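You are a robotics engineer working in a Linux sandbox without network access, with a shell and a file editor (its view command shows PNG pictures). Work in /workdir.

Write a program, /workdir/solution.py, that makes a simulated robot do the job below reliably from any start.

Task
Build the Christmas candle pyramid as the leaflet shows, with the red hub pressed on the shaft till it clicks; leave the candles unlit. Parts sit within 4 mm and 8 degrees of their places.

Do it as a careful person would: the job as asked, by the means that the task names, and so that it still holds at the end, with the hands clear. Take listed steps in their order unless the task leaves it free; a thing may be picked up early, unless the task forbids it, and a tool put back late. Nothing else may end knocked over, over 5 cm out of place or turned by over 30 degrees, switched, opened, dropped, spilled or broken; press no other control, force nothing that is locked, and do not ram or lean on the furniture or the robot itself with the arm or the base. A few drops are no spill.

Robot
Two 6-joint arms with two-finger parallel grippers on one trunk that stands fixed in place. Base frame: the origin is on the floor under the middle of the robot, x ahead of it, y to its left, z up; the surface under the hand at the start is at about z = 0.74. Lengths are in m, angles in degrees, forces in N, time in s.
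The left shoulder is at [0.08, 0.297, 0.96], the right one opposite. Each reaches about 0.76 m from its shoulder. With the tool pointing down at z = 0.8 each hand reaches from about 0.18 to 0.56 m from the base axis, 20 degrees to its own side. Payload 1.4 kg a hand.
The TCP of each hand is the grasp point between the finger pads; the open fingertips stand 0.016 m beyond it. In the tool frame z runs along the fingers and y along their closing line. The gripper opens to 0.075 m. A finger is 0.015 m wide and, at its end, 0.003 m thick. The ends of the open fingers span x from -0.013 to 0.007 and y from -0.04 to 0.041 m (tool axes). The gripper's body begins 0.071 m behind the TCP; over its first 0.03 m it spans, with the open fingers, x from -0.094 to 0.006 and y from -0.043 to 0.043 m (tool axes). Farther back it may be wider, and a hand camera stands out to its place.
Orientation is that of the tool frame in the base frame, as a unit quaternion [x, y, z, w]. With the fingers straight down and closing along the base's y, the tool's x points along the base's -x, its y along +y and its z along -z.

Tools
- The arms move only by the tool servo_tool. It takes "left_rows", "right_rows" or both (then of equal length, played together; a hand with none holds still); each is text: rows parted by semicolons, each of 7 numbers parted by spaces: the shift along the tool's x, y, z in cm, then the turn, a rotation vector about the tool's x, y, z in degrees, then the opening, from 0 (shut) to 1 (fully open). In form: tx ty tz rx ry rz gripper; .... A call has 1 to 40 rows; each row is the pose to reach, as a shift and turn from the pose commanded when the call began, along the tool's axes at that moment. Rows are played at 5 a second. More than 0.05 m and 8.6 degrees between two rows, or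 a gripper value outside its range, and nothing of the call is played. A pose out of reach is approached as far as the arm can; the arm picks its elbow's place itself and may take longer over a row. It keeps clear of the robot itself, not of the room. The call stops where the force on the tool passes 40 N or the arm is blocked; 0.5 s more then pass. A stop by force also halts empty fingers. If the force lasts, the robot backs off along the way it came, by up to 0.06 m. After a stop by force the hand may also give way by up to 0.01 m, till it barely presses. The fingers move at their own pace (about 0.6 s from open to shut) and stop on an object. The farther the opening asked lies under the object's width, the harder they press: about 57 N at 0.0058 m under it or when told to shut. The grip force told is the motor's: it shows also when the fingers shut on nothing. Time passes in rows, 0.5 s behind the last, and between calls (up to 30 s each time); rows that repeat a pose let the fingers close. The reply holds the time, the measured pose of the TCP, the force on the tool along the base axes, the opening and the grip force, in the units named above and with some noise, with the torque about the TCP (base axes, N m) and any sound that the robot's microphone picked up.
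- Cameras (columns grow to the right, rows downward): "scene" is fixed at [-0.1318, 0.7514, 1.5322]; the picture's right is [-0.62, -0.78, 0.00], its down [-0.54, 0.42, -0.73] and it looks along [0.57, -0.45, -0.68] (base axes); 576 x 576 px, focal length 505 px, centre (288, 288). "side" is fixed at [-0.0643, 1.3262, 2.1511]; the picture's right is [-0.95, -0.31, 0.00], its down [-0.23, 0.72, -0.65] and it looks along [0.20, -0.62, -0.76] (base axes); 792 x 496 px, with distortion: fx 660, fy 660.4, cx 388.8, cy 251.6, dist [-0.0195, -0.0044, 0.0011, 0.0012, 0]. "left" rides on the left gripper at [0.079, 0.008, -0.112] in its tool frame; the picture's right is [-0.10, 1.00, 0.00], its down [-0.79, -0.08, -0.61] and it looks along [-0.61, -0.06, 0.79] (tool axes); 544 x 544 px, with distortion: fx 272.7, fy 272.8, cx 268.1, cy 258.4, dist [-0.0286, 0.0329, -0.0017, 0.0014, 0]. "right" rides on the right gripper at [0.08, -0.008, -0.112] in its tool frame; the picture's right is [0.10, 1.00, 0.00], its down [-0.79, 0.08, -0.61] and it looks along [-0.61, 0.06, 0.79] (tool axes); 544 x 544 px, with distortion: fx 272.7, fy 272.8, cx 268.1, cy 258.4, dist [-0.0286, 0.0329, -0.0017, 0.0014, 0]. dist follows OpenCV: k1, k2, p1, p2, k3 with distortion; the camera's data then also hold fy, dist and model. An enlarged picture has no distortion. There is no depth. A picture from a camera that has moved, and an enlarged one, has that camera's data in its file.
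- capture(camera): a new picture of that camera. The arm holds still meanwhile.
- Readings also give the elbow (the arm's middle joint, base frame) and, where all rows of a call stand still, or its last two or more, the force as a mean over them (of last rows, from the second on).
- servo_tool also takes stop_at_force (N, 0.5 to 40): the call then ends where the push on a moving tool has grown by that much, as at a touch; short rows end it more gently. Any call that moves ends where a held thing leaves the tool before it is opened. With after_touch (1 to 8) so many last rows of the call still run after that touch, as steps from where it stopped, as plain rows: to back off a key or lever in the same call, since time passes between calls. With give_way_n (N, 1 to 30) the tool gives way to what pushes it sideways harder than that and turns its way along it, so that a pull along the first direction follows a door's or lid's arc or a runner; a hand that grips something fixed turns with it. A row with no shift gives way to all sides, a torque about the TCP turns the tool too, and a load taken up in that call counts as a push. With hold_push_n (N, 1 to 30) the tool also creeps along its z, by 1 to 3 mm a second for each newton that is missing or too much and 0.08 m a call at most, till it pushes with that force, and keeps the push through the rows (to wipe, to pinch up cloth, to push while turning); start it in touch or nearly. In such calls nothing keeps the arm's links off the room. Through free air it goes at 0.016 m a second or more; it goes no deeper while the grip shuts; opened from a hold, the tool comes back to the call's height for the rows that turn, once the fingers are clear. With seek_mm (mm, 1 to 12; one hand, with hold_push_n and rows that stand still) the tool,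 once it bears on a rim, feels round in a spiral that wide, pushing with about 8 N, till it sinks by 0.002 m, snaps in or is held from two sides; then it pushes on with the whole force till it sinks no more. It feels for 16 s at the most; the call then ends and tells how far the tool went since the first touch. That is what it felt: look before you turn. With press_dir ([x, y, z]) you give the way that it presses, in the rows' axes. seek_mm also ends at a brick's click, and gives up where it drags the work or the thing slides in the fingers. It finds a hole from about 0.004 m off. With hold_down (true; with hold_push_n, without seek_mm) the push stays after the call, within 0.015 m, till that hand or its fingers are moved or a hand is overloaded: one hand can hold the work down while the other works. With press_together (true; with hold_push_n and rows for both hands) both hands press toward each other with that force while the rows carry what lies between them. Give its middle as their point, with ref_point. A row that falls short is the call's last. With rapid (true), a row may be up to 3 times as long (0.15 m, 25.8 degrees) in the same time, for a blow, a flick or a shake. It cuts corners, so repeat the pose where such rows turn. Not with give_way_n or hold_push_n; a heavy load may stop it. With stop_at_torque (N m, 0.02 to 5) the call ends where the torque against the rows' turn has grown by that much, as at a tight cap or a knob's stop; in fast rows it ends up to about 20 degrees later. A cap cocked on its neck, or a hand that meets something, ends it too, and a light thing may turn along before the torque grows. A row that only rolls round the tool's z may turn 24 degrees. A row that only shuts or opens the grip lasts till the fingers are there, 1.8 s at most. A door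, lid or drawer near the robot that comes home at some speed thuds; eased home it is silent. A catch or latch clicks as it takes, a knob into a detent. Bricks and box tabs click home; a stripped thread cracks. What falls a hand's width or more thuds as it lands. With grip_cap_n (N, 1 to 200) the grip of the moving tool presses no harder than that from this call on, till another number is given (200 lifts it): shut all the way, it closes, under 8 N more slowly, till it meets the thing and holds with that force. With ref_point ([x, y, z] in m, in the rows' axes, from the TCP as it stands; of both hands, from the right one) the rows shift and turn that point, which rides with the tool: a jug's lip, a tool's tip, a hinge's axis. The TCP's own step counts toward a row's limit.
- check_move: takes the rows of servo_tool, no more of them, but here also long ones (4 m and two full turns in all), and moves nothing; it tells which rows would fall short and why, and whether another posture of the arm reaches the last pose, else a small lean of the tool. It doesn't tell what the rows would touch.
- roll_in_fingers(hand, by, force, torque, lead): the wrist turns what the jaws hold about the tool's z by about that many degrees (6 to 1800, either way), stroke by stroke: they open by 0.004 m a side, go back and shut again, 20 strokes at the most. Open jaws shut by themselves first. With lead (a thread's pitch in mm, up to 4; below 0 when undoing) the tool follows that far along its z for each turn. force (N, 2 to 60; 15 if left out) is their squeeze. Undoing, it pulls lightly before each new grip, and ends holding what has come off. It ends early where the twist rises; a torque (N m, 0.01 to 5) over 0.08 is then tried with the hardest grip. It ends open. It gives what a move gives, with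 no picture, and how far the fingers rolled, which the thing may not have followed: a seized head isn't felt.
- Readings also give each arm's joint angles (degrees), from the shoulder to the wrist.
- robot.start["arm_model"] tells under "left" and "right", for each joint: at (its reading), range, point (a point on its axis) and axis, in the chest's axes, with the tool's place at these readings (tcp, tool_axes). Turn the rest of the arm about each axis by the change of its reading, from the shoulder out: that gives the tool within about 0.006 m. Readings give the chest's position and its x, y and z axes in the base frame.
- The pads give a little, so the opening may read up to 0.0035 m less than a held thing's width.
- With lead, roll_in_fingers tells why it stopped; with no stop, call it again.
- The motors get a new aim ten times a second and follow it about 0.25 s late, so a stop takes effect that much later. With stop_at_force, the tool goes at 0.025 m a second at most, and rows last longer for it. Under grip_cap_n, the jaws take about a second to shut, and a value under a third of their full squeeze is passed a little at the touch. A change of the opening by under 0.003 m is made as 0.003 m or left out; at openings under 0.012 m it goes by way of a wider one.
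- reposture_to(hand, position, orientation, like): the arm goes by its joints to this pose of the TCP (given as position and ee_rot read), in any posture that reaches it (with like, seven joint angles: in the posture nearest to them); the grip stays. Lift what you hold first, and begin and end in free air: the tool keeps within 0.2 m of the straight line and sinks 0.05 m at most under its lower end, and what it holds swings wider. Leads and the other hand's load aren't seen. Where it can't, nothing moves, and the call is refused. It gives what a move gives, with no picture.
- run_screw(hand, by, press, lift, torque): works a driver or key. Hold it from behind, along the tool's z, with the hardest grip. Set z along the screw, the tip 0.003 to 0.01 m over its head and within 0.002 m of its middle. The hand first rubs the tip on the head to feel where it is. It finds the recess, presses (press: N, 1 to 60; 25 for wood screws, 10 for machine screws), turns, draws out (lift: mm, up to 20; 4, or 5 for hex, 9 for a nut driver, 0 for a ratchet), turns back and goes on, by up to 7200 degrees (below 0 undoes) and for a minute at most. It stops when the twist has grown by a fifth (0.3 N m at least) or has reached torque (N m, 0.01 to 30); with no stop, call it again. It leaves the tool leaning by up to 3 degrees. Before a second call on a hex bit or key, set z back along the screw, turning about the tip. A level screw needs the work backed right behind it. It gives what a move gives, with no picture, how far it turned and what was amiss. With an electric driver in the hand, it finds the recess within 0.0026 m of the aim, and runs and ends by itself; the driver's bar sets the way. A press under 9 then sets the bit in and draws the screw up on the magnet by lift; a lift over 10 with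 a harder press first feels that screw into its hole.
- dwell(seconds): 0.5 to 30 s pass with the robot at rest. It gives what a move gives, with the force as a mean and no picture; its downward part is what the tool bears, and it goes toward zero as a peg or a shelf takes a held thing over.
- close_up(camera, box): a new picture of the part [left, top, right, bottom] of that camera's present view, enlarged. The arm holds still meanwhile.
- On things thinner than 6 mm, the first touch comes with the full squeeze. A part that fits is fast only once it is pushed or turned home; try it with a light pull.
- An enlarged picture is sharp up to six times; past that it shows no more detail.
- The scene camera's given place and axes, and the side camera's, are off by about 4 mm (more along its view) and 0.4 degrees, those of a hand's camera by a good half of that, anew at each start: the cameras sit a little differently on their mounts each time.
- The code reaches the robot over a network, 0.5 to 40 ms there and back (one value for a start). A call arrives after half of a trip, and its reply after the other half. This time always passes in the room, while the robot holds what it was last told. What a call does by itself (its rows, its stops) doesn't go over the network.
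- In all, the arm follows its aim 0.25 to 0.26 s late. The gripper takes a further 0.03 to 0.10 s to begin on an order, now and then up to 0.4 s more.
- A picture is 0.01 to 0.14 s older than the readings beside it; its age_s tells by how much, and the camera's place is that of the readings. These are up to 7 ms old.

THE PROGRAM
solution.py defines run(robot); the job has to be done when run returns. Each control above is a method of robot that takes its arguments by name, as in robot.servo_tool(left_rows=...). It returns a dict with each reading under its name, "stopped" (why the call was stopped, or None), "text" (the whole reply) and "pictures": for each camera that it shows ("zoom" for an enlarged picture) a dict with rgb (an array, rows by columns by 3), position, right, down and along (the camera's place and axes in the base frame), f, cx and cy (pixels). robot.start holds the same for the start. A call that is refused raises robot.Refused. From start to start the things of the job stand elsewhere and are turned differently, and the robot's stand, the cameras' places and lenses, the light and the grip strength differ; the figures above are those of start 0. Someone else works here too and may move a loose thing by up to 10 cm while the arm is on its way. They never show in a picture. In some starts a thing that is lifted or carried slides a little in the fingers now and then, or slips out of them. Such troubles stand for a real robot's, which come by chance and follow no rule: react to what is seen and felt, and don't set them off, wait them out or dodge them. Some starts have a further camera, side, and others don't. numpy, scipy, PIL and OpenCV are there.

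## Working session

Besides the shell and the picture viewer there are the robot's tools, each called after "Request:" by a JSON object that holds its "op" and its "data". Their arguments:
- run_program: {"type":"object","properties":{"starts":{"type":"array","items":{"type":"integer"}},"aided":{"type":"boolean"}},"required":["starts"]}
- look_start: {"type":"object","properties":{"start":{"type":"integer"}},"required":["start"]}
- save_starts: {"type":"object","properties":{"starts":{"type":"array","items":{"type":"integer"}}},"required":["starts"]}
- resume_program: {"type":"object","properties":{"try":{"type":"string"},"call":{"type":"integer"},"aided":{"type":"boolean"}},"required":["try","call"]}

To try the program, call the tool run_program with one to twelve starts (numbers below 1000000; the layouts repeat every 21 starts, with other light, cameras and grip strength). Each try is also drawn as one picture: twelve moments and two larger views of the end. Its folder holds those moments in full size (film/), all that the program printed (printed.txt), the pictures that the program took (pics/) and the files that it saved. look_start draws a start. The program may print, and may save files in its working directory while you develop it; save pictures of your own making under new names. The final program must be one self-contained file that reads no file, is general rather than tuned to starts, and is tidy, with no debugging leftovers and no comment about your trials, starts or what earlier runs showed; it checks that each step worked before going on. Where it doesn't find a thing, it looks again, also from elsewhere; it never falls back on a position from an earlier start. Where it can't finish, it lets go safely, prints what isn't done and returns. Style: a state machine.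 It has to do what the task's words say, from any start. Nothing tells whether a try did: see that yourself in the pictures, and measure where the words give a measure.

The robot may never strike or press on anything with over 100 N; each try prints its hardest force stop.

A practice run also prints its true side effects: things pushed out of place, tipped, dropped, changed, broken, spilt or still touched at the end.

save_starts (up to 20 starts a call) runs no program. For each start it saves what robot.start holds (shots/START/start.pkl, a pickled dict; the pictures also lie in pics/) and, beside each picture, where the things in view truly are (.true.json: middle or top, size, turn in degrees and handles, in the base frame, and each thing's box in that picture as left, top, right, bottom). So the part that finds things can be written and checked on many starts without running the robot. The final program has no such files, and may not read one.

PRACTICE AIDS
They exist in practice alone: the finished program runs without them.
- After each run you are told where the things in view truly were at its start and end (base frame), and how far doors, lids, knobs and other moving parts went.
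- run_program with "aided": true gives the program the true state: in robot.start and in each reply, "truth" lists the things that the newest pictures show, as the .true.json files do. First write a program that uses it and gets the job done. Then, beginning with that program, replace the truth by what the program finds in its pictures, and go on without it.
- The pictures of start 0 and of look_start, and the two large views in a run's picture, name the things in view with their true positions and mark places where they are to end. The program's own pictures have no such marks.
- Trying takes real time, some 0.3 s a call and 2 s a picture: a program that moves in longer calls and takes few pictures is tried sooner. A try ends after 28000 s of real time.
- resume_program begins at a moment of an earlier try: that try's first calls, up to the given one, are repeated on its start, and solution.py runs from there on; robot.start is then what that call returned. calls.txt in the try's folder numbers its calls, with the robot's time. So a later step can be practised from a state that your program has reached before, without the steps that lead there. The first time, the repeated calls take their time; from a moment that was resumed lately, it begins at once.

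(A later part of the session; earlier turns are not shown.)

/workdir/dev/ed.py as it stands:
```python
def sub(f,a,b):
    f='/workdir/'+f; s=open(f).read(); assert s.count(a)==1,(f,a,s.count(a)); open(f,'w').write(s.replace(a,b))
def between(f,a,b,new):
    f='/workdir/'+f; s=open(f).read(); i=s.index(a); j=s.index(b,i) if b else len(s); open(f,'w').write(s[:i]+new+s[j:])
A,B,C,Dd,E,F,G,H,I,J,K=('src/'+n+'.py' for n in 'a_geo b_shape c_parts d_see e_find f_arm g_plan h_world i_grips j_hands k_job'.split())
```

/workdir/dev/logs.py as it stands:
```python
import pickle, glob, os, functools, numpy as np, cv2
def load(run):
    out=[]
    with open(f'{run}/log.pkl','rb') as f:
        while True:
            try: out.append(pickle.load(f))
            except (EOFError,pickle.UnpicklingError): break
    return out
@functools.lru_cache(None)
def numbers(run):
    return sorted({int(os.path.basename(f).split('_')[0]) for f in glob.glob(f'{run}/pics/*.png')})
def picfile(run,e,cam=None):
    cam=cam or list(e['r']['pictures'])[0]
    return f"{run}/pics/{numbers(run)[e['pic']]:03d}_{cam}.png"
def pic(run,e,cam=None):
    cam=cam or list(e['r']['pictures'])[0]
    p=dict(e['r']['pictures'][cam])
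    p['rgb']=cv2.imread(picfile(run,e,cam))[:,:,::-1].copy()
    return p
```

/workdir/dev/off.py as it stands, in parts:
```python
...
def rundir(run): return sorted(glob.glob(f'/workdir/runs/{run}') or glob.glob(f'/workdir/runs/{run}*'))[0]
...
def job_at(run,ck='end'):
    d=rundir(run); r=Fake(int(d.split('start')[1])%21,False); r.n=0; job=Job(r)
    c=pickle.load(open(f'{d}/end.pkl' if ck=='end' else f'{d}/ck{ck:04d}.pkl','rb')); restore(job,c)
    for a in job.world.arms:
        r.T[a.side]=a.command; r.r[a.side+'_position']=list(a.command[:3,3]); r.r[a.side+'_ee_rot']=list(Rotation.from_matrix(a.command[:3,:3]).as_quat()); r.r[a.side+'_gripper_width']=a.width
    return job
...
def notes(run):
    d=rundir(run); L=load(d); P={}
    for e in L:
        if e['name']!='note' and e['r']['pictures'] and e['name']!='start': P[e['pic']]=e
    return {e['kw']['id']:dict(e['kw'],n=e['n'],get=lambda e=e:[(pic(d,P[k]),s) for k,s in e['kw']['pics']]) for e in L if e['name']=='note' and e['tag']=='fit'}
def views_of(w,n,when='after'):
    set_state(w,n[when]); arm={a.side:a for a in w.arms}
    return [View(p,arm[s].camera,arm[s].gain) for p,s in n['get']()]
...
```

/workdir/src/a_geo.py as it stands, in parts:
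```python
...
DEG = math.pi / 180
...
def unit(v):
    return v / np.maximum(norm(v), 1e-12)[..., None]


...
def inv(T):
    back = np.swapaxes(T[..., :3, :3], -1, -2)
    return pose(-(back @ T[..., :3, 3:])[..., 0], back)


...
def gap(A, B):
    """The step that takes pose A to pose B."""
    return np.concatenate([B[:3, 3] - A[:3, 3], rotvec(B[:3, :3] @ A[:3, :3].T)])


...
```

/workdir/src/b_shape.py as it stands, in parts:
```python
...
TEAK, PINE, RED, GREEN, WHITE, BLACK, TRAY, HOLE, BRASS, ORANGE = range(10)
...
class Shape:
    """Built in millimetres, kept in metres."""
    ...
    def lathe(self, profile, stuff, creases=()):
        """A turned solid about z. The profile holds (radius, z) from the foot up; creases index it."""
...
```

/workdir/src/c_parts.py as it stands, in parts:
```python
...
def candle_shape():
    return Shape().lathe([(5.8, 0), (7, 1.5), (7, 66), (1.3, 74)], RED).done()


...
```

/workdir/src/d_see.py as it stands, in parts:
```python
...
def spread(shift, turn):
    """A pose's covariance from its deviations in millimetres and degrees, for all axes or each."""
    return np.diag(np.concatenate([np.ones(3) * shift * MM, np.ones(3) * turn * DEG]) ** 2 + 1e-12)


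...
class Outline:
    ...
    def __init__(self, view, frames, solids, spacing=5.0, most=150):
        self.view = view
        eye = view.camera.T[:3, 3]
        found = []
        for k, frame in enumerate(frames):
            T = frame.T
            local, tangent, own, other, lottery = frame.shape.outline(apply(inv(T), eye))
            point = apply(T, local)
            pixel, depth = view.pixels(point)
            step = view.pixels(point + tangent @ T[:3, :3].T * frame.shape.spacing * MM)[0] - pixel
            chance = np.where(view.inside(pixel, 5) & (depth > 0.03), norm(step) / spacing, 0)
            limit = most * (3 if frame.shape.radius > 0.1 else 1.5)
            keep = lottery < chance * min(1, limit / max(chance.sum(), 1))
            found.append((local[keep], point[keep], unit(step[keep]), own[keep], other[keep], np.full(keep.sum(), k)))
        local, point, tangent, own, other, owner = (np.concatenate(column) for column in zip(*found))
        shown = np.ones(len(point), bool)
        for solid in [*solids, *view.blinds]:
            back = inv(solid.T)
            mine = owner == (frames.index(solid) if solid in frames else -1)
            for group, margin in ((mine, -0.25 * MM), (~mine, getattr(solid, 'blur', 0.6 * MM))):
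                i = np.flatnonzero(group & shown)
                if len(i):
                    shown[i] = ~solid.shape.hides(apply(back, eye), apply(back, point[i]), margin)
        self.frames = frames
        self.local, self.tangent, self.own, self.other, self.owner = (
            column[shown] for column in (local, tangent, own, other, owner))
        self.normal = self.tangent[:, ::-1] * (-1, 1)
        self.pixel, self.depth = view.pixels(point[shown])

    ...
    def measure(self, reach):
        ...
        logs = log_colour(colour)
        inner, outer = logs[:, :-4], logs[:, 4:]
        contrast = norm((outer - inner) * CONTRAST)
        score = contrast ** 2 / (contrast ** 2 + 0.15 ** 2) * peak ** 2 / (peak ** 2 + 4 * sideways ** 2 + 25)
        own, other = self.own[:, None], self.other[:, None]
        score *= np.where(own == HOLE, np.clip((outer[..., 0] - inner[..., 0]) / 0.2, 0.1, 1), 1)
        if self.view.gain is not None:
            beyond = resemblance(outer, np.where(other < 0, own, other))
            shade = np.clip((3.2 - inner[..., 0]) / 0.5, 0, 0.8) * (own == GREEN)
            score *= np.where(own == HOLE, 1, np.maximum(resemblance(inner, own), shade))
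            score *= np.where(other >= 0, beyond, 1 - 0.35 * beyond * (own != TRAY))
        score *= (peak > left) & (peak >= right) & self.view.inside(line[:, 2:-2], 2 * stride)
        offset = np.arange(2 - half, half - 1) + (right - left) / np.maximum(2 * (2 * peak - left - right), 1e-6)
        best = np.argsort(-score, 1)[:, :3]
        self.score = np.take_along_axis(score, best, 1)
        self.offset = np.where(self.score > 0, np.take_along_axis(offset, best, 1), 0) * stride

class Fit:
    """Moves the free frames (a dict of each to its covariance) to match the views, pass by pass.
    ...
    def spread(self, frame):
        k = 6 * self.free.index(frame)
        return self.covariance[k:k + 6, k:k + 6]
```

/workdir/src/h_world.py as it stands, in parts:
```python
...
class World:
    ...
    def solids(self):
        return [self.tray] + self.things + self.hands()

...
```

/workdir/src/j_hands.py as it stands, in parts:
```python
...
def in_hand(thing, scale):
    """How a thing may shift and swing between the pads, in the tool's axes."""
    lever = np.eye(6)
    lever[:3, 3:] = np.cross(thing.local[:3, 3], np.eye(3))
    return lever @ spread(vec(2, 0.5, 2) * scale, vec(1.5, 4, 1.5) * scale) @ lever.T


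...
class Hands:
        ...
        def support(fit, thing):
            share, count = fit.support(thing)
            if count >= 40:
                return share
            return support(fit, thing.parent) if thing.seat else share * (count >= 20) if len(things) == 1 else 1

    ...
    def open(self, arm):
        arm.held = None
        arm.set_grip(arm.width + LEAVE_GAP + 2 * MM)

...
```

View /workdir/tmp/a.png

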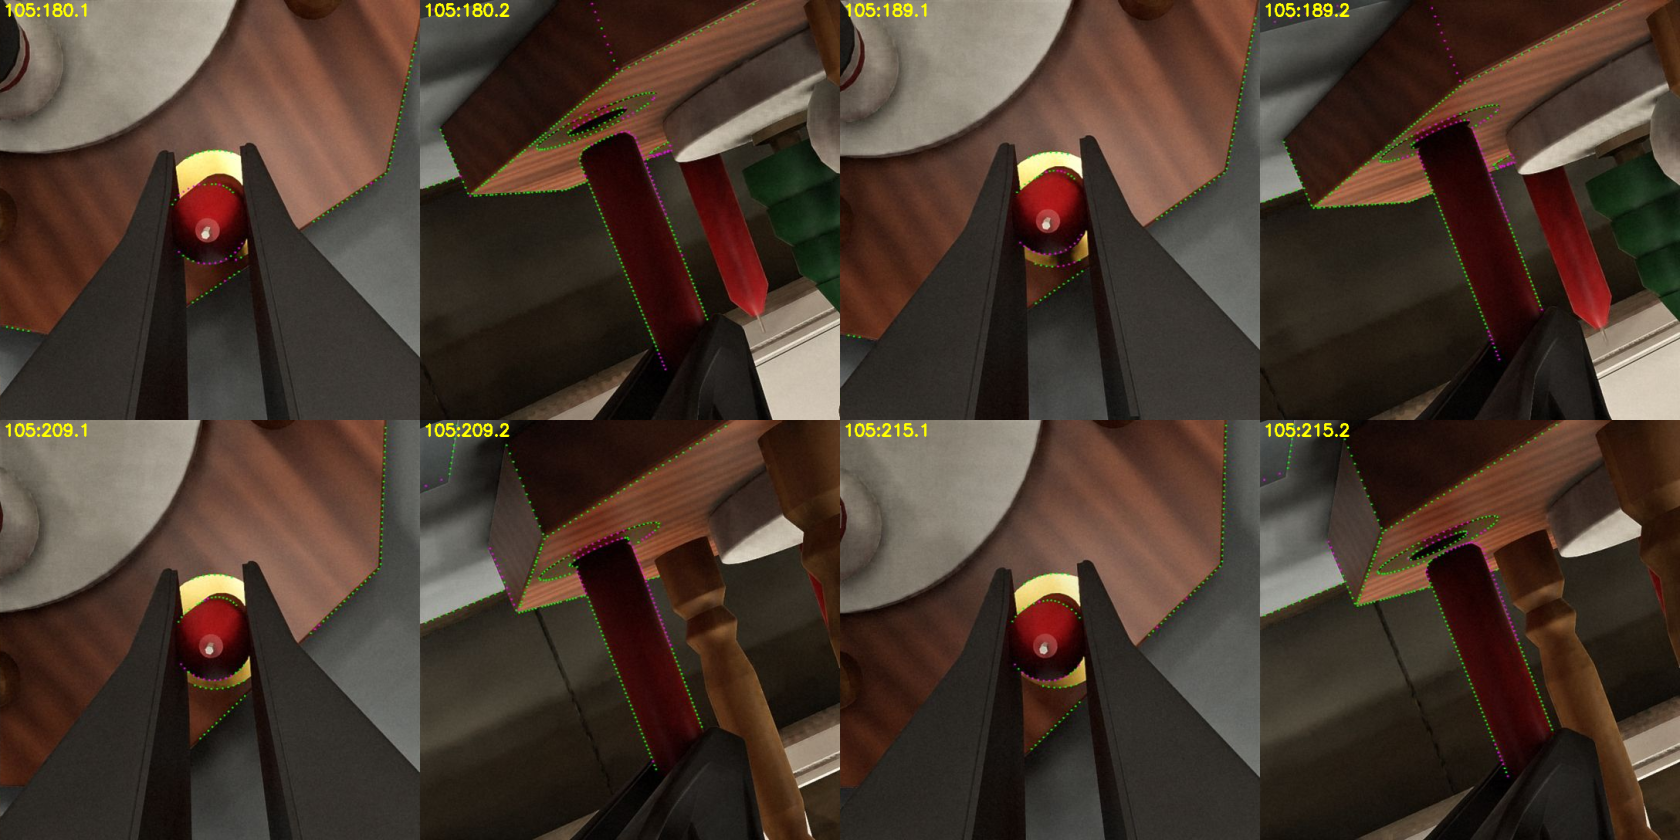

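```bash
cd /workdir && cat > dev/puts.py <<'E'
import glob,re,sys,collections,numpy as np
R=collections.defaultdict(list)
for d in sorted(sum((glob.glob(f'/workdir/runs/{r}_start*') for r in sys.argv[1:]),[])):
    kind=None; cur=None
    for l in open(d+'/dev.txt'):
        if l.startswith('   route'): kind=l.split()[1]
        if l.startswith('   put '): cur=dict(kind=kind,lean=int(l.split()[3]),n=0,ok=False,d=d[-12:])
        elif cur and l.startswith('   at '): cur['n']+=1
        elif cur and l.startswith('   final'): cur['ok']=True
        elif cur and l.startswith('== '):
            R[cur['kind'],int(min(cur['lean'],69)//10*10 if cur['kind']!='candle' else cur['lean']//6*6)].append(cur); cur=None
for k in sorted(R):
    n=np.array([c['n'] for c in R[k]]); print(k,len(n),'mean %.1f'%n.mean(),'>9: %d'%(n>9).sum(),'>14: %d'%(n>14).sum(),'fail',sum(not c['ok'] for c in R[k]))
E
python3 dev/puts.py 034 035 036 039; sed -n 1,213p src/b_shape.py | grep -n "def \|class \|self\.[a-z_, .]* = " | head -50
```

```text
('candle', 12) 53 mean 5.6 >9: 3 >14: 2 fail 3
('candle', 18) 17 mean 6.6 >9: 2 >14: 2 fail 2
('candle', 30) 28 mean 7.4 >9: 4 >14: 4 fail 5
('candle', 36) 18 mean 5.6 >9: 1 >14: 1 fail 2
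('candle', 42) 62 mean 4.6 >9: 1 >14: 1 fail 0
('candle', 48) 16 mean 5.2 >9: 2 >14: 1 fail 1
('candle', 54) 3 mean 4.0 >9: 0 >14: 0 fail 0
('candle', 60) 2 mean 5.5 >9: 0 >14: 0 fail 0
('cross', 20) 2 mean 9.0 >9: 0 >14: 0 fail 0
('cross', 30) 9 mean 8.1 >9: 0 >14: 0 fail 0
('cross', 40) 35 mean 9.1 >9: 11 >14: 0 fail 0
('cross', 50) 2 mean 8.0 >9: 0 >14: 0 fail 0
('hub', 10) 3 mean 5.0 >9: 0 >14: 0 fail 0
('hub', 30) 8 mean 4.0 >9: 0 >14: 0 fail 0
('hub', 40) 27 mean 4.4 >9: 0 >14: 0 fail 0
('hub', 50) 5 mean 4.4 >9: 0 >14: 0 fail 0
('hub', 60) 1 mean 5.0 >9: 0 >14: 0 fail 0
('paddle', 0) 1 mean 6.0 >9: 0 >14: 0 fail 0
('paddle', 10) 12 mean 3.6 >9: 0 >14: 0 fail 2
('paddle', 20) 22 mean 5.1 >9: 1 >14: 1 fail 3
('paddle', 30) 34 mean 4.1 >9: 0 >14: 0 fail 2
('paddle', 40) 135 mean 4.4 >9: 1 >14: 1 fail 14
('paddle', 50) 35 mean 5.0 >9: 2 >14: 0 fail 5
('paddle', 60) 48 mean 4.5 >9: 2 >14: 1 fail 4
('pillar', 0) 4 mean 4.0 >9: 0 >14: 0 fail 0
('pillar', 10) 10 mean 4.0 >9: 0 >14: 0 fail 0
('pillar', 20) 18 mean 4.2 >9: 0 >14: 0 fail 0
('pillar', 30) 87 mean 4.3 >9: 1 >14: 0 fail 0
('pillar', 40) 71 mean 4.2 >9: 0 >14: 0 fail 0
('pillar', 50) 2 mean 4.0 >9: 0 >14: 0 fail 0
('snowman', 0) 3 mean 4.0 >9: 0 >14: 0 fail 0
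('snowman', 10) 11 mean 4.1 >9: 0 >14: 0 fail 0
('snowman', 30) 3 mean 3.7 >9: 0 >14: 0 fail 0
('snowman', 40) 29 mean 4.7 >9: 0 >14: 0 fail 0
('snowman', 50) 2 mean 4.0 >9: 0 >14: 0 fail 0
('snowman', 60) 1 mean 4.0 >9: 0 >14: 0 fail 0
('tree', 0) 19 mean 4.2 >9: 0 >14: 0 fail 2
('tree', 10) 11 mean 4.7 >9: 1 >14: 0 fail 0
('tree', 20) 20 mean 4.5 >9: 1 >14: 0 fail 1
('tree', 30) 12 mean 9.5 >9: 5 >14: 4 fail 4
('tree', 40) 21 mean 6.8 >9: 4 >14: 4 fail 4
('tree', 50) 15 mean 4.7 >9: 1 >14: 0 fail 0
('tree', 60) 10 mean 5.9 >9: 1 >14: 1 fail 1
('turntable', 20) 1 mean 11.0 >9: 1 >14: 0 fail 0
('turntable', 30) 7 mean 4.7 >9: 0 >14: 0 fail 0
('turntable', 40) 32 mean 4.5 >9: 0 >14: 0 fail 0
('turntable', 60) 8 mean 4.4 >9: 0 >14: 0 fail 0
14:def ring(radius, count, start=0.0, centre=(0, 0)):
19:def rectangle(x0, x1, y0, y1, bevel=0.0):
26:def with_z(outline, z):
30:def midpoints(length, spacing):
35:def thinned(points, grain):
39:class Shape:
42:    def __init__(self, spacing=1.0, grain=4.0):
43:        self.spacing, self.grain, self.grid = spacing, grain, None
44:        self.edges, self.limbs, self.skin, self.spots = [], [], [], []
45:        self.planes, self.spheres, self.stuffs = [], [], []
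47:    def edge(self, points, tangents, normal_a, normal_b, stuff_a, stuff_b=None):
52:    def line(self, start, end, *faces):
56:    def patch(self, a, b, c, d):
63:    def cell(self, lower, upper, stuff):
76:    def loft(self, lower, upper, stuff=None, sharp=True, foot=True, lid=True):
95:    def prism(self, outline, z0, z1, stuff=None, frame=np.eye(4), **style):
98:    def box(self, x0, x1, y0, y1, z0, z1, stuff=None, **style):
101:    def mark(self, outline, z, inside, outside):
108:    def disc(self, centre, radius, z, inside, outside):
114:    def spot(self, point, stuff):
119:    def lathe(self, profile, stuff, creases=()):
141:    def done(self, symmetry=1):
142:        self.symmetry = symmetry
143:        self.edges = np.vstack(self.edges or [np.zeros((0, 14))])
144:        self.limbs = np.vstack(self.limbs or [np.zeros((0, 5))])
145:        self.planes, self.spheres = np.array(self.planes), np.array(self.spheres)
147:        self.corners = skin[np.unique((skin @ SPOKES.T).argmax(0))]
148:        self.skin = np.vstack([thinned(skin, self.grain * MM), self.corners])
149:        self.flat = self.stuffs[0] == PINE and not len(self.limbs)
150:        self.centre = (self.skin.min(0) + self.skin.max(0)) / 2
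151:        self.radius = norm(self.skin - self.centre).max()
154:    def outline(self, eye):
179:    def hides(self, eye, points, margin):
197:    def distance(self, points):
200:            self.step = max(1.0 * MM, np.prod(np.ptp(self.skin, axis=0) + 2 * FAR) ** (1 / 3) / 100)
201:            self.corner = np.float32(self.skin.min(0) - FAR - self.step)
204:            self.grid = np.full([len(axis) for axis in axes], FAR, np.float32)
```

```bash
cd /workdir && cat >> dev/puts.py <<'E'
for k in sorted(R):
    for c in R[k]:
        if not c['ok'] or c['n']>(9 if k[0]!='cross' else 12): print(c)
E
python3 dev/puts.py 036 039 | grep -E "tree|candle|^\{"; sed -n 39,196p src/b_shape.py
```

```text
('candle', 12) 28 mean 7.1 >9: 3 >14: 2 fail 2
('candle', 18) 9 mean 8.9 >9: 2 >14: 2 fail 2
('candle', 30) 16 mean 6.4 >9: 2 >14: 2 fail 2
('candle', 36) 5 mean 4.2 >9: 0 >14: 0 fail 0
('candle', 42) 32 mean 4.0 >9: 0 >14: 0 fail 0
('candle', 48) 8 mean 4.8 >9: 1 >14: 0 fail 0
('candle', 54) 1 mean 4.0 >9: 0 >14: 0 fail 0
('candle', 60) 1 mean 7.0 >9: 0 >14: 0 fail 0
('tree', 0) 11 mean 4.0 >9: 0 >14: 0 fail 2
('tree', 10) 6 mean 5.2 >9: 1 >14: 0 fail 0
('tree', 20) 11 mean 4.4 >9: 0 >14: 0 fail 0
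('tree', 30) 5 mean 6.6 >9: 1 >14: 0 fail 0
('tree', 40) 6 mean 4.0 >9: 0 >14: 0 fail 0
('tree', 50) 6 mean 4.0 >9: 0 >14: 0 fail 0
('tree', 60) 5 mean 3.8 >9: 0 >14: 0 fail 0
{'kind': 'candle', 'lean': 15, 'n': 43, 'ok': False, 'd': '039_start106'}
{'kind': 'candle', 'lean': 15, 'n': 13, 'ok': True, 'd': '039_start113'}
{'kind': 'candle', 'lean': 15, 'n': 41, 'ok': False, 'd': '039_start122'}
{'kind': 'candle', 'lean': 19, 'n': 22, 'ok': False, 'd': '039_start105'}
{'kind': 'candle', 'lean': 19, 'n': 28, 'ok': False, 'd': '039_start106'}
{'kind': 'candle', 'lean': 30, 'n': 18, 'ok': False, 'd': '039_start105'}
{'kind': 'candle', 'lean': 34, 'n': 20, 'ok': False, 'd': '039_start105'}
{'kind': 'candle', 'lean': 49, 'n': 10, 'ok': True, 'd': '/036_start90'}
{'kind': 'paddle', 'lean': 16, 'n': 0, 'ok': False, 'd': '/036_start99'}
{'kind': 'paddle', 'lean': 16, 'n': 0, 'ok': False, 'd': '/036_start99'}
{'kind': 'paddle', 'lean': 54, 'n': 14, 'ok': True, 'd': '039_start121'}
{'kind': 'pillar', 'lean': 37, 'n': 13, 'ok': True, 'd': '/036_start87'}
{'kind': 'tree', 'lean': 6, 'n': 3, 'ok': False, 'd': '/036_start84'}
{'kind': 'tree', 'lean': 5, 'n': 4, 'ok': False, 'd': '/036_start84'}
{'kind': 'tree', 'lean': 15, 'n': 12, 'ok': True, 'd': '/036_start87'}
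{'kind': 'tree', 'lean': 30, 'n': 14, 'ok': True, 'd': '039_start113'}
class Shape:
    """Built in millimetres, kept in metres."""

    def __init__(self, spacing=1.0, grain=4.0):
        self.spacing, self.grain, self.grid = spacing, grain, None
        self.edges, self.limbs, self.skin, self.spots = [], [], [], []
        self.planes, self.spheres, self.stuffs = [], [], []

    def edge(self, points, tangents, normal_a, normal_b, stuff_a, stuff_b=None):
        """Points where face a, to the tangent's left, meets face b. Without stuff_b: an outline only."""
        columns = [points * MM, tangents, normal_a, normal_b, [stuff_a], [-1 if stuff_b is None else stuff_b]]
        self.edges.append(np.hstack([np.broadcast_to(c, (len(points), np.shape(c)[-1])) for c in columns]))

    def line(self, start, end, *faces):
        self.edge(start + midpoints(norm(end - start), self.spacing)[:, None] * (end - start),
                  unit(end - start), *faces)

    def patch(self, a, b, c, d):
        """Covers the face between the lines ab and cd with skin points."""
        u, v = (np.linspace(0, 1, 2 + int(max(norm(p), norm(q)) / self.grain * 1.5))
                for p, q in ((b - a, d - c), (c - a, d - b)))
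        near, far = a + u[:, None] * (b - a), c + u[:, None] * (d - c)
        self.skin.append((near + v[:, None, None] * (far - near)).reshape(-1, 3) * MM)

    def cell(self, lower, upper, stuff):
        """A convex solid between two outlines that run anticlockwise; returns its faces' normals."""
        points = np.vstack([lower, upper])
        onward = np.roll(lower + upper, -1, 0) - lower - upper
        top = unit(np.cross(onward[0], onward[1]))
        normals = np.vstack([unit(np.cross(onward, upper - lower)), -top, top])
        planes = np.column_stack([normals, (points @ normals.T).max(0) * MM])
        self.planes.append(planes[np.arange(CELL_FACES) % len(planes)])
        centre = (points.min(0) + points.max(0)) / 2
        self.spheres.append(np.append(centre, norm(points - centre).max()) * MM)
        self.stuffs.append(stuff)
        return normals

    def loft(self, lower, upper, stuff=None, sharp=True, foot=True, lid=True):
        """A convex solid with its edges; one that is not sharp shows only its outline."""
        normals = self.cell(lower, upper, stuff)
        crease = stuff if sharp else None
        count = len(lower)
        for i in range(count):
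            j = (i + 1) % count
            self.patch(lower[i], lower[j], upper[i], upper[j])
            if lid:
                self.patch(upper[i], upper[j], upper.mean(0), upper.mean(0))
            if stuff is None:
                continue
            if lid:
                self.line(upper[i], upper[j], normals[-1], normals[i], stuff, crease)
            if foot:
                self.line(lower[i], lower[j], normals[i], normals[-2], stuff, crease)
            self.line(lower[j], upper[j], normals[i], normals[j], stuff, crease)
        return self

    def prism(self, outline, z0, z1, stuff=None, frame=np.eye(4), **style):
        return self.loft(apply(frame, with_z(outline, z0)), apply(frame, with_z(outline, z1)), stuff, **style)

    def box(self, x0, x1, y0, y1, z0, z1, stuff=None, **style):
        return self.prism(rectangle(x0, x1, y0, y1), z0, z1, stuff, **style)

    def mark(self, outline, z, inside, outside):
        """A hole's rim or an inlay on a face that looks up."""
        points = with_z(outline, z)
        for start, end in zip(points, np.roll(points, -1, 0)):
            self.line(start, end, EZ, EZ, inside, outside)
        return self.spot(points.mean(0), inside)

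    def disc(self, centre, radius, z, inside, outside):
        count = max(16, round(2 * math.pi * radius / self.spacing))
        self.edge(with_z(ring(radius, count, 0, centre), z), with_z(ring(1, count, math.pi / 2), 0),
                  EZ, EZ, inside, outside)
        return self.spot(vec(*centre, z), inside) if inside == HOLE else self

    def spot(self, point, stuff):
        """A small patch of colour that tells which way the shape is turned."""
        self.spots.append((point * MM, stuff))
        return self

    def lathe(self, profile, stuff, creases=()):
        """A turned solid about z. The profile holds (radius, z) from the foot up; creases index it."""
        profile = np.array(profile, float)
        profile = np.vstack([(0, profile[0, 1]), profile, (0, profile[-1, 1])])
        steps = np.diff(profile, axis=0)
        normals = unit(np.column_stack([steps[:, 1], -steps[:, 0]]))
        for k, (start, step, normal) in enumerate(zip(profile, steps, normals)):
            if step[1] > 0:
                along = start + midpoints(norm(step), self.spacing)[:, None] * step
                self.limbs.append(np.column_stack([along * MM, np.tile([*normal, stuff], (len(along), 1))]))
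                end = start + step
                self.cell(with_z(ring(start[0], 12), start[1]), with_z(ring(end[0], 12), end[1]), stuff)
            for radius, z in start + np.linspace(0, 1, 1 + int(norm(step) / 4), endpoint=False)[:, None] * step:
                self.skin.append(with_z(ring(radius, 3 + int(radius * 1.5), z), z) * MM)
            bulge = k and steps[k - 1, 0] * step[1] - steps[k - 1, 1] * step[0] > 0
            if bulge or k - 1 in creases:
                count = max(12, round(2 * math.pi * start[0] / self.spacing))
                above, below = (with_z(ring(n[0], count), n[1]) for n in (normal, normals[k - 1]))
                self.edge(with_z(ring(start[0], count), start[1]), with_z(ring(1, count, math.pi / 2), 0),
                          above, below, stuff, stuff if k - 1 in creases else None)
        return self

    def done(self, symmetry=1):
        self.symmetry = symmetry
        self.edges = np.vstack(self.edges or [np.zeros((0, 14))])
        self.limbs = np.vstack(self.limbs or [np.zeros((0, 5))])
        self.planes, self.spheres = np.array(self.planes), np.array(self.spheres)
        skin = np.vstack(self.skin)
        self.corners = skin[np.unique((skin @ SPOKES.T).argmax(0))]
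        self.skin = np.vstack([thinned(skin, self.grain * MM), self.corners])
        self.flat = self.stuffs[0] == PINE and not len(self.limbs)
        self.centre = (self.skin.min(0) + self.skin.max(0)) / 2
        self.radius = norm(self.skin - self.centre).max()
        return self

    def outline(self, eye):
        """What shows from eye: points, tangents, the stuff to the left and right (-1: open), and a lottery."""
        point, tangent, a, b = (self.edges[:, k:k + 3] for k in (0, 3, 6, 9))
        stuff_a, stuff_b = self.edges[:, 12], self.edges[:, 13]
        sight = unit(eye - point)
        face_a, face_b = (a * sight).sum(1), (b * sight).sum(1)
        only_a, only_b = (face_a > 0) & (face_b <= 0), (face_b > 0) & (face_a <= 0)
        both = (face_a > 0) & (face_b > 0) & (stuff_b >= 0)
        keep = np.flatnonzero(only_a | only_b | both)
        flip = only_b[keep] | (both & (face_a < 0.06) & (face_b > face_a))[keep]
        own = np.where(flip & (stuff_b[keep] >= 0), stuff_b[keep], stuff_a[keep])
        other = np.where((both & (np.minimum(face_a, face_b) > 0.06))[keep], stuff_b[keep], -1)
        found = [(point[keep], tangent[keep] * np.where(flip, -1, 1)[:, None], own, other, keep)]
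        radius, z, out, up, stuff = self.limbs.T
        cosine = (out * radius + up * (z - eye[2])) / (out * max(math.hypot(*eye[:2]), 1e-9))
        keep = np.flatnonzero(np.abs(cosine) < 1)
        for side in (1, -1):
            angle = math.atan2(eye[1], eye[0]) + side * np.arccos(cosine[keep])
            way = np.column_stack([np.cos(angle), np.sin(angle)])
            found.append((np.column_stack([way * radius[keep, None], z[keep]]),
                          side * np.column_stack([-way * up[keep, None], out[keep]]),
                          stuff[keep], np.full(len(keep), -1), keep))
        point, tangent, own, other, index = (np.concatenate(column) for column in zip(*found))
        return point, tangent, own.astype(int), other.astype(int), index * GOLDEN % 1

    def hides(self, eye, points, margin):
        """Which points lie behind the solid, grown by margin, as seen from eye."""
        rays = points - eye
        length = norm(rays)
        rays = rays / length[:, None]
        centres = self.spheres[:, :3] - eye
        along = rays @ centres.T
        reach = self.spheres[:, 3] + max(margin, 0) * 1.7
        i, k = np.nonzero(((centres ** 2).sum(1) - along ** 2 < reach ** 2) & (along - reach < length[:, None]))
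        planes = self.planes[k]
        rate = np.einsum('pfd,pd->pf', planes[..., :3], rays[i])
        cross = (planes[..., 3] + margin - planes[..., :3] @ eye) / np.where(np.abs(rate) < 1e-9, 1e-9, rate)
        enter = np.where(rate <= -1e-9, cross, 0).max(1, initial=0)
        leave = np.where(rate > -1e-9, cross, np.inf).min(1, initial=np.inf)
        hidden = np.zeros(len(points), bool)
        hidden[i[(enter < leave) & (enter < length[i] - 4 * max(margin, 0))]] = True
        return hidden
```

```bash
cd /workdir/dev && cat > /tmp/e.py <<'E'
from ed import *
sub(B,'''    """Built in millimetres, kept in metres."""

    def __init__(self, spacing=1.0, grain=4.0):
        self.spacing, self.grain, self.grid = spacing, grain, None
''','''    """Built in millimetres, kept in metres. Seen end-on, a glossy one takes the colours of what is around it."""

    def __init__(self, spacing=1.0, grain=4.0, gloss=0.0):
        self.spacing, self.grain, self.gloss, self.grid = spacing, grain, gloss, None
''')
sub(C,"return Shape().lathe([(5.8, 0), (7, 1.5)","return Shape(gloss=0.8).lathe([(5.8, 0), (7, 1.5)")
sub(Dd,'''        self.frames = frames
        self.local, self.tangent, self.own, self.other, self.owner = (
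            column[shown] for column in (local, tangent, own, other, owner))
''','''        self.frames = frames
        self.local, self.tangent, self.own, self.other, self.owner = (
            column[shown] for column in (local, tangent, own, other, owner))
        self.gloss = np.array([frame.shape.gloss * (abs(unit(eye - frame.middle) @ frame.T[:3, 2]) > 0.85) for frame in frames])[self.owner]
''')
sub(Dd,"shade = np.clip((3.2 - inner[..., 0]) / 0.5, 0, 0.8) * (own == GREEN)","shade = np.clip((3.2 - inner[..., 0]) / 0.5, 0, 0.8) * (own == GREEN) + self.gloss[:, None]")
E
PYTHONPATH=$PYTHONPATH:/workdir/dev python3 /tmp/e.py; cat base.py; sed -n 40,60p off.py; cat > t11.py <<'E'
from off import *
import sys,re
np.set_printoptions(precision=1,suppress=True,linewidth=190,sign=' ')
def refit(w,n,i,local,cov,scale):
    views=views_of(w,n,'before'); t=w.parts[i]; t.local=local; arm={a.side:a for a in w.arms}
    free={arm[s].hand:d for s,d in zip(n['sides'],n['doubt'])}|{w.parts[k]:c for k,c in n['loose'].items()}
    free[t]=cov+in_hand(t,scale/2)
    fit=Fit(views,[w.tray]+[w.parts[k] for k in n['loose']],w.solids(),free,n['reaches'])
    return t.local,fit.spread(t),fit.support(t)[0]
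def held(n,when,i):
    name,T,p=n[when]['things'][i]
    return None if p is None or p>=0 else inv(n[when]['arms'][p+2]['T'])@T
for run in sys.argv[1:]:
    job=job_at(run); w=job.world; N=notes(run); st=None; cases=[]; cur=None; kind=None
    for l in open(rundir(run)+'/dev.txt'):
        if l.startswith('== '):
            st=l.split()[1]
            if st in('take','hand_over','recover'): cur=None
        if l.startswith('   route'): kind=l.split()[1]
        if kind!='candle': continue
        if l.startswith('   lifted'): cur=dict(g=[],p=[],ok=False); cases.append(cur)
        if cur and l.startswith('   put '): cur['lean']=int(l.split()[3])
        if cur and l.startswith('     look') and 'WIDE' not in l and not cur['ok']: cur['g' if st=='take' else 'p'].append(int(l.split()[1]))
        if cur and l.startswith('   final'): cur['ok']=True; cur['p'].pop()
    for c in cases:
        if not c['p'] or not c['g']: continue
        g=N[c['g'][0]]; i=next(iter(g['loose'])); L0=held(g,'before',i); ref=held(N[c['p'][-1]],'after',i)[:3,3]
        out=[]
        for gloss in (0,0.8):
            w.parts[i].shape.gloss=gloss
            L,cov,s=refit(w,g,i,L0,spread(.5,.5),2); sw=gap(L0,L)[4]/DEG
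            if s<0.6: L,cov=L0,spread(.5,.5)+in_hand(w.parts[i],1)
            o='g %.2f %5.1f'%(s,sw)
            for k,scale in zip(c['p'][:2],(2,.5)):
                L,cov,s=refit(w,N[k],i,L,cov,scale)
            out.append(o+' p %.2f %s'%(s,(L[:3,3]-L0[:3,3])*1000))
        print(run[-8:],'L%d lean %d ok %d'%(c['p'][0],c['lean'],c['ok']),' | '.join(out),'ref',(ref-L0[:3,3])*1000,flush=True)
E
export OMP_NUM_THREADS=1 OPENBLAS_NUM_THREADS=1
(python3 t11.py 039_start105 039_start106 039_start122 039_start113 039_start112 039_start114 > ../tmp/o1 2>&1 & python3 t11.py 039_start115 039_start117 039_start118 039_start121 039_start124 039_start125 > ../tmp/o2 2>&1; wait); cat ../tmp/o1 ../tmp/o2
```

```text
import sys,os; sys.path.insert(0,'/workdir/dev')
for _f in sorted(os.listdir('/workdir/src')):
    if _f.endswith('.py'): exec(compile(open('/workdir/src/'+_f).read(),_f,'exec'))
from logs import *
np.set_printoptions(precision=2,suppress=True,linewidth=190)
def save(f,im): cv2.imwrite(f,np.ascontiguousarray(im[:,:,::-1]))
def read_pose(r,h): return pose(r[h+'_position'],Rotation.from_quat(r[h+'_ee_rot']).as_matrix())
def overlay(view,frames,solids=None,scale=1,fit=None,size=None):
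    if size: scale=size/view.rgb.shape[1]
    im=cv2.resize(view.rgb,None,fx=scale,fy=scale,interpolation=cv2.INTER_CUBIC if scale>=1 else cv2.INTER_AREA)
    if fit:
        for o,sup in zip(fit.outlines,np.split(getattr(fit,'marks',np.zeros(0)),np.cumsum([len(o) for o in fit.outlines])[:-1])):
            if o.view is view:
                px=view.distorted(view.pixels(o.points())[0])*scale
                for p,s in zip(px,sup): cv2.circle(im,tuple(np.int32((p-.5)*16)),10,(0,255,0) if s>.25 else (255,0,255),-1,cv2.LINE_AA,4)
    elif frames:
        o=Outline(view,frames,solids or frames,spacing=4/scale,most=2000)
        for p in view.distorted(o.pixel)*scale: cv2.circle(im,tuple(np.int32((p-.5)*16)),8,(0,255,255),-1,cv2.LINE_AA,4)
    return im
def grid(ims,cols):
    h=max(i.shape[0] for i in ims); w=max(i.shape[1] for i in ims)
    out=np.zeros((h*((len(ims)+cols-1)//cols),w*cols,3),np.uint8)
    for k,i in enumerate(ims): out[h*(k//cols):h*(k//cols)+i.shape[0],w*(k%cols):w*(k%cols)+i.shape[1]]=i
    return out
def kept(w,N,ids):
    return [v.keep(w.hands()) for i in ids for v in views_of(w,N[i])]
start105 L110 lean 19 ok 1 g 0.71  -3.9 p 0.51 [ 2.5  0.4  0.6] | g 0.96   0.2 p 0.81 [ 2.6  1.   0.1] ref [ 2.5  0.7  2.1]
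start105 L129 lean 19 ok 0 g 0.70  -4.0 p 0.80 [-6.8 -3.7 -1.5] | g 0.89   0.1 p 0.96 [ 0.1  0.4 -0.4] ref [-6.9 -3.  -1.7]
start105 L168 lean 19 ok 1 g 0.77  -4.2 p 0.65 [ 0.5  0.1 -2.3] | g 0.98   0.5 p 0.91 [ 0.6  0.1 -2.2] ref [ 0.6  0.1 -2.2]
start105 L178 lean 30 ok 0 g 0.54  -0.3 p 0.65 [-0.7 -1.6 -1.7] | g 0.98  -0.1 p 0.75 [ 0.7 -0.6 -0.8] ref [-1.5 -2.4 -2.5]
start106 L111 lean 18 ok 1 g 0.79  -3.3 p 0.52 [ 1.4 -0.2 -2.7] | g 0.98   0.3 p 0.77 [ 1.4 -0.3 -2.7] ref [ 1.5 -0.2 -2.8]
start106 L128 lean 19 ok 0 g 0.71  -4.2 p 0.67 [-6.5 -1.1 -1.5] | g 0.98   0.1 p 0.76 [-0.   0.2 -1.1] ref [-7.7 -1.9 -1. ]
start106 L257 lean 43 ok 1 g 0.83   1.6 p 0.87 [ 1.4  0.3 -1.6] | g 0.83   1.6 p 0.87 [ 1.4  0.3 -1.6] ref [ 1.5  0.4 -1.7]
start106 L267 lean 15 ok 1 g 0.29  -9.7 p 0.63 [ 0.6 -0.2 -1.3] | g 0.94  -0.1 p 0.90 [ 0.6 -0.2 -1.3] ref [ 0.6  0.2 -1.2]
start122 L110 lean 15 ok 1 g 0.33  -4.5 p 0.70 [ 0.5  0.1 -0.8] | g 1.00   0.3 p 0.93 [ 0.6 -0.  -0.8] ref [ 0.6  0.2 -0.6]
start122 L122 lean 18 ok 1 g 0.66  -3.6 p 0.66 [ 1.   0.6 -2.3] | g 0.94   1.0 p 0.90 [ 1.   0.7 -2.3] ref [ 1.5 -0.2 -2.1]
start122 L132 lean 15 ok 1 g 0.31  -5.3 p 0.58 [ 1.2 -0.6 -2.4] | g 0.98   0.2 p 0.87 [ 1.2 -0.6 -2.4] ref [ 1.1 -0.6 -2.3]
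start122 L143 lean 15 ok 0 g 0.37  -9.2 p 0.66 [ 0.5  0.1 -2.1] | g 0.88   0.6 p 0.92 [ 0.5 -0.1 -2.1] ref [ 1.6  4.9 -0.1]
start113 L123 lean 30 ok 1 g 0.56  -0.0 p 0.81 [ 0.9 -0.3 -1.1] | g 1.00   0.0 p 0.91 [ 1.  -0.4 -1.1] ref [ 0.8 -0.4 -1.1]
start113 L137 lean 15 ok 1 g 0.51  -6.2 p 0.68 [ 0.5  0.6 -0.7] | g 0.92   0.1 p 0.93 [ 0.5  0.6 -0.7] ref [ 0.1  0.4 -1.1]
start113 L155 lean 43 ok 1 g 0.81   1.2 p 0.88 [ 0.4  0.3 -0.7] | g 0.81   1.2 p 0.88 [ 0.4  0.3 -0.7] ref [ 0.1  0.4 -0.6]
start113 L163 lean 42 ok 1 g 0.89   0.2 p 0.90 [-0.4 -0.3 -0.3] | g 0.89   0.2 p 0.90 [-0.4 -0.3 -0.3] ref [-0.7 -0.4 -0.3]
start112 L113 lean 30 ok 1 g 0.42  -0.4 p 0.72 [-0.5 -0.9 -0.1] | g 0.95  -0.4 p 0.85 [-0.5 -0.8 -0.1] ref [-0.5 -0.9  0.1]
start112 L126 lean 15 ok 1 g 0.22   0.1 p 0.70 [ 0.1  0.9 -0.2] | g 1.00   0.1 p 0.96 [ 0.2  0.8 -0.2] ref [ 0.2  0.4 -0.2]
start112 L135 lean 43 ok 1 g 0.84   0.9 p 0.72 [ 1.  -0.1 -1.3] | g 0.84   0.9 p 0.72 [ 1.  -0.1 -1.3] ref [ 0.8 -0.1 -1.4]
start112 L144 lean 43 ok 1 g 0.79   1.4 p 0.83 [ 0.8 -0.4 -1.3] | g 0.79   1.4 p 0.83 [ 0.8 -0.4 -1.3] ref [ 0.4 -0.5 -1.5]
start114 L106 lean 15 ok 1 g 0.45  -4.9 p 0.66 [ 0.2 -1.1 -0.9] | g 0.98  -0.2 p 0.90 [ 0.2 -0.9 -1. ] ref [ 0.1 -1.3 -0.8]
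start114 L119 lean 15 ok 1 g 0.50  -5.5 p 0.68 [-0.  -1.2 -0.4] | g 0.93  -0.3 p 0.91 [-0.1 -0.9 -0.5] ref [-0.6 -1.9  2.2]
start114 L128 lean 32 ok 1 g 0.65  -1.7 p 0.73 [-0.   0.3 -0.9] | g 0.98  -0.6 p 0.82 [ 0.2 -0.7 -1. ] ref [ 0.3  0.1 -1.6]
start114 L137 lean 42 ok 1 g 0.72   0.2 p 0.81 [ 0.3 -0.2 -0.6] | g 0.72   0.2 p 0.81 [ 0.3 -0.2 -0.6] ref [-0.3 -0.2 -0.8]
start115 L212 lean 15 ok 1 g 0.31  -0.4 p 0.61 [ 0.8  0.9 -0.9] | g 0.94   0.4 p 0.85 [ 0.7  0.9 -0.9] ref [ 0.8  0.2 -0.6]
start115 L225 lean 15 ok 1 g 0.49  -6.6 p 0.58 [ 1.   0.3 -0.5] | g 0.92  -0.2 p 0.81 [ 0.9  0.3 -0.9] ref [ 1.   0.2 -0.2]
start115 L236 lean 15 ok 1 g 0.44  -7.2 p 0.68 [ 0.5 -0.1 -1.8] | g 0.96   0.4 p 0.94 [ 0.6 -0.1 -1.8] ref [ 0.5  0.  -1.5]
start115 L244 lean 43 ok 1 g 0.91   0.9 p 0.82 [ 0.3  1.3 -0.9] | g 0.91   0.9 p 0.82 [ 0.3  1.3 -0.9] ref [ 0.3  1.3 -1.1]
start117 L104 lean 18 ok 1 g 0.68  -3.1 p 0.68 [ 0.4  0.2 -1.6] | g 0.98   0.7 p 0.93 [ 0.5  0.2 -1.6] ref [ 0.8 -0.1 -1.4]
start117 L118 lean 15 ok 1 g 0.21  -0.6 p 0.69 [-0.2  0.4 -0. ] | g 0.92  -0.2 p 0.94 [-0.3  0.5 -0.1] ref [-0.1  0.4 -0.3]
start117 L126 lean 43 ok 1 g 0.81   0.9 p 0.77 [ 0.3 -0.8 -0.9] | g 0.81   0.9 p 0.77 [ 0.3 -0.8 -0.9] ref [ 0.2 -0.6 -1. ]
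start117 L135 lean 37 ok 1 g 0.85   1.4 p 0.70 [ 0.7 -0.3 -0.5] | g 0.85   1.4 p 0.70 [ 0.7 -0.3 -0.5] ref [ 0.5 -0.3 -0.6]
start118 L107 lean 30 ok 1 g 0.53  -0.3 p 0.71 [ 0.3 -0.7 -1.3] | g 0.98  -0.2 p 0.87 [ 0.3 -0.7 -1.3] ref [ 0.3 -0.7 -1.2]
start118 L121 lean 15 ok 1 g 0.43  -3.4 p 0.57 [ 0.8 -0.5 -2. ] | g 0.96   0.4 p 0.81 [ 0.7 -0.5 -2.2] ref [ 0.8 -0.8 -2.3]
start118 L133 lean 43 ok 1 g 0.85   0.8 p 0.79 [ 0.5 -1.5 -1.1] | g 0.85   0.8 p 0.79 [ 0.5 -1.5 -1.1] ref [ 0.2 -1.4 -1.2]
start118 L141 lean 43 ok 1 g 0.86   0.8 p 0.80 [ 0.7 -0.3 -0.3] | g 0.86   0.8 p 0.80 [ 0.7 -0.3 -0.3] ref [ 0.4 -0.3 -0.4]
start121 L126 lean 49 ok 1 g 0.83   0.8 p 0.81 [ 0.3  0.9 -0.9] | g 0.83   0.8 p 0.81 [ 0.3  0.9 -0.9] ref [ 0.1  0.8 -1.3]
start121 L139 lean 42 ok 1 g 0.84   0.5 p 0.85 [-0.6  1.1 -2. ] | g 0.84   0.5 p 0.85 [-0.6  1.1 -2. ] ref [-0.8  1.1 -2.1]
start121 L147 lean 43 ok 1 g 0.78   1.1 p 0.86 [ 0.6  1.  -1.1] | g 0.78   1.1 p 0.86 [ 0.6  1.  -1.1] ref [ 0.4  1.  -1. ]
start121 L155 lean 44 ok 1 g 0.80   1.5 p 0.80 [ 1.3  0.4 -1.1] | g 0.80   1.5 p 0.80 [ 1.3  0.4 -1.1] ref [ 0.9  0.3 -1.2]
start124 L117 lean 30 ok 1 g 0.57  -1.1 p 0.71 [-0.2  0.2  0.2] | g 0.93  -0.1 p 0.79 [-0.1  0.3  0.2] ref [-0.   0.4 -0.2]
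start124 L136 lean 30 ok 1 g 0.57  -1.7 p 0.71 [ 0.7 -1.2 -1.5] | g 0.95  -0.5 p 0.83 [ 0.8 -0.9 -1.6] ref [ 0.4 -1.5 -1.6]
start124 L144 lean 49 ok 1 g 0.76  -0.0 p 0.76 [ 0.2  1.  -1. ] | g 0.76  -0.0 p 0.76 [ 0.2  1.  -1. ] ref [-0.1  0.9 -0.9]
start124 L152 lean 43 ok 1 g 0.86   1.1 p 0.76 [ 0.9  0.7 -1.3] | g 0.86   1.1 p 0.76 [ 0.9  0.7 -1.3] ref [ 0.7  0.7 -1.5]
start125 L113 lean 30 ok 1 g 0.51  -0.1 p 0.83 [-1.2 -1.9 -0.2] | g 0.98  -0.1 p 0.93 [-0.3  0.1 -0.2] ref [-1.6 -1.8 -0.9]
start125 L126 lean 15 ok 1 g 0.36  -6.0 p 0.64 [ 0.8  0.4  0.1] | g 0.96   0.2 p 0.85 [ 0.8  0.4  0.1] ref [ 1.  -0.1  0.2]
start125 L134 lean 49 ok 1 g 0.78   0.3 p 0.75 [-0.3  0.4 -0.6] | g 0.78   0.3 p 0.75 [-0.3  0.4 -0.6] ref [-0.5  0.4 -0.5]
start125 L142 lean 43 ok 1 g 0.86   0.4 p 0.86 [-0.1 -0.3 -0.3] | g 0.86   0.4 p 0.86 [-0.1 -0.3 -0.3] ref [-0.3 -0.3 -0.5]
```

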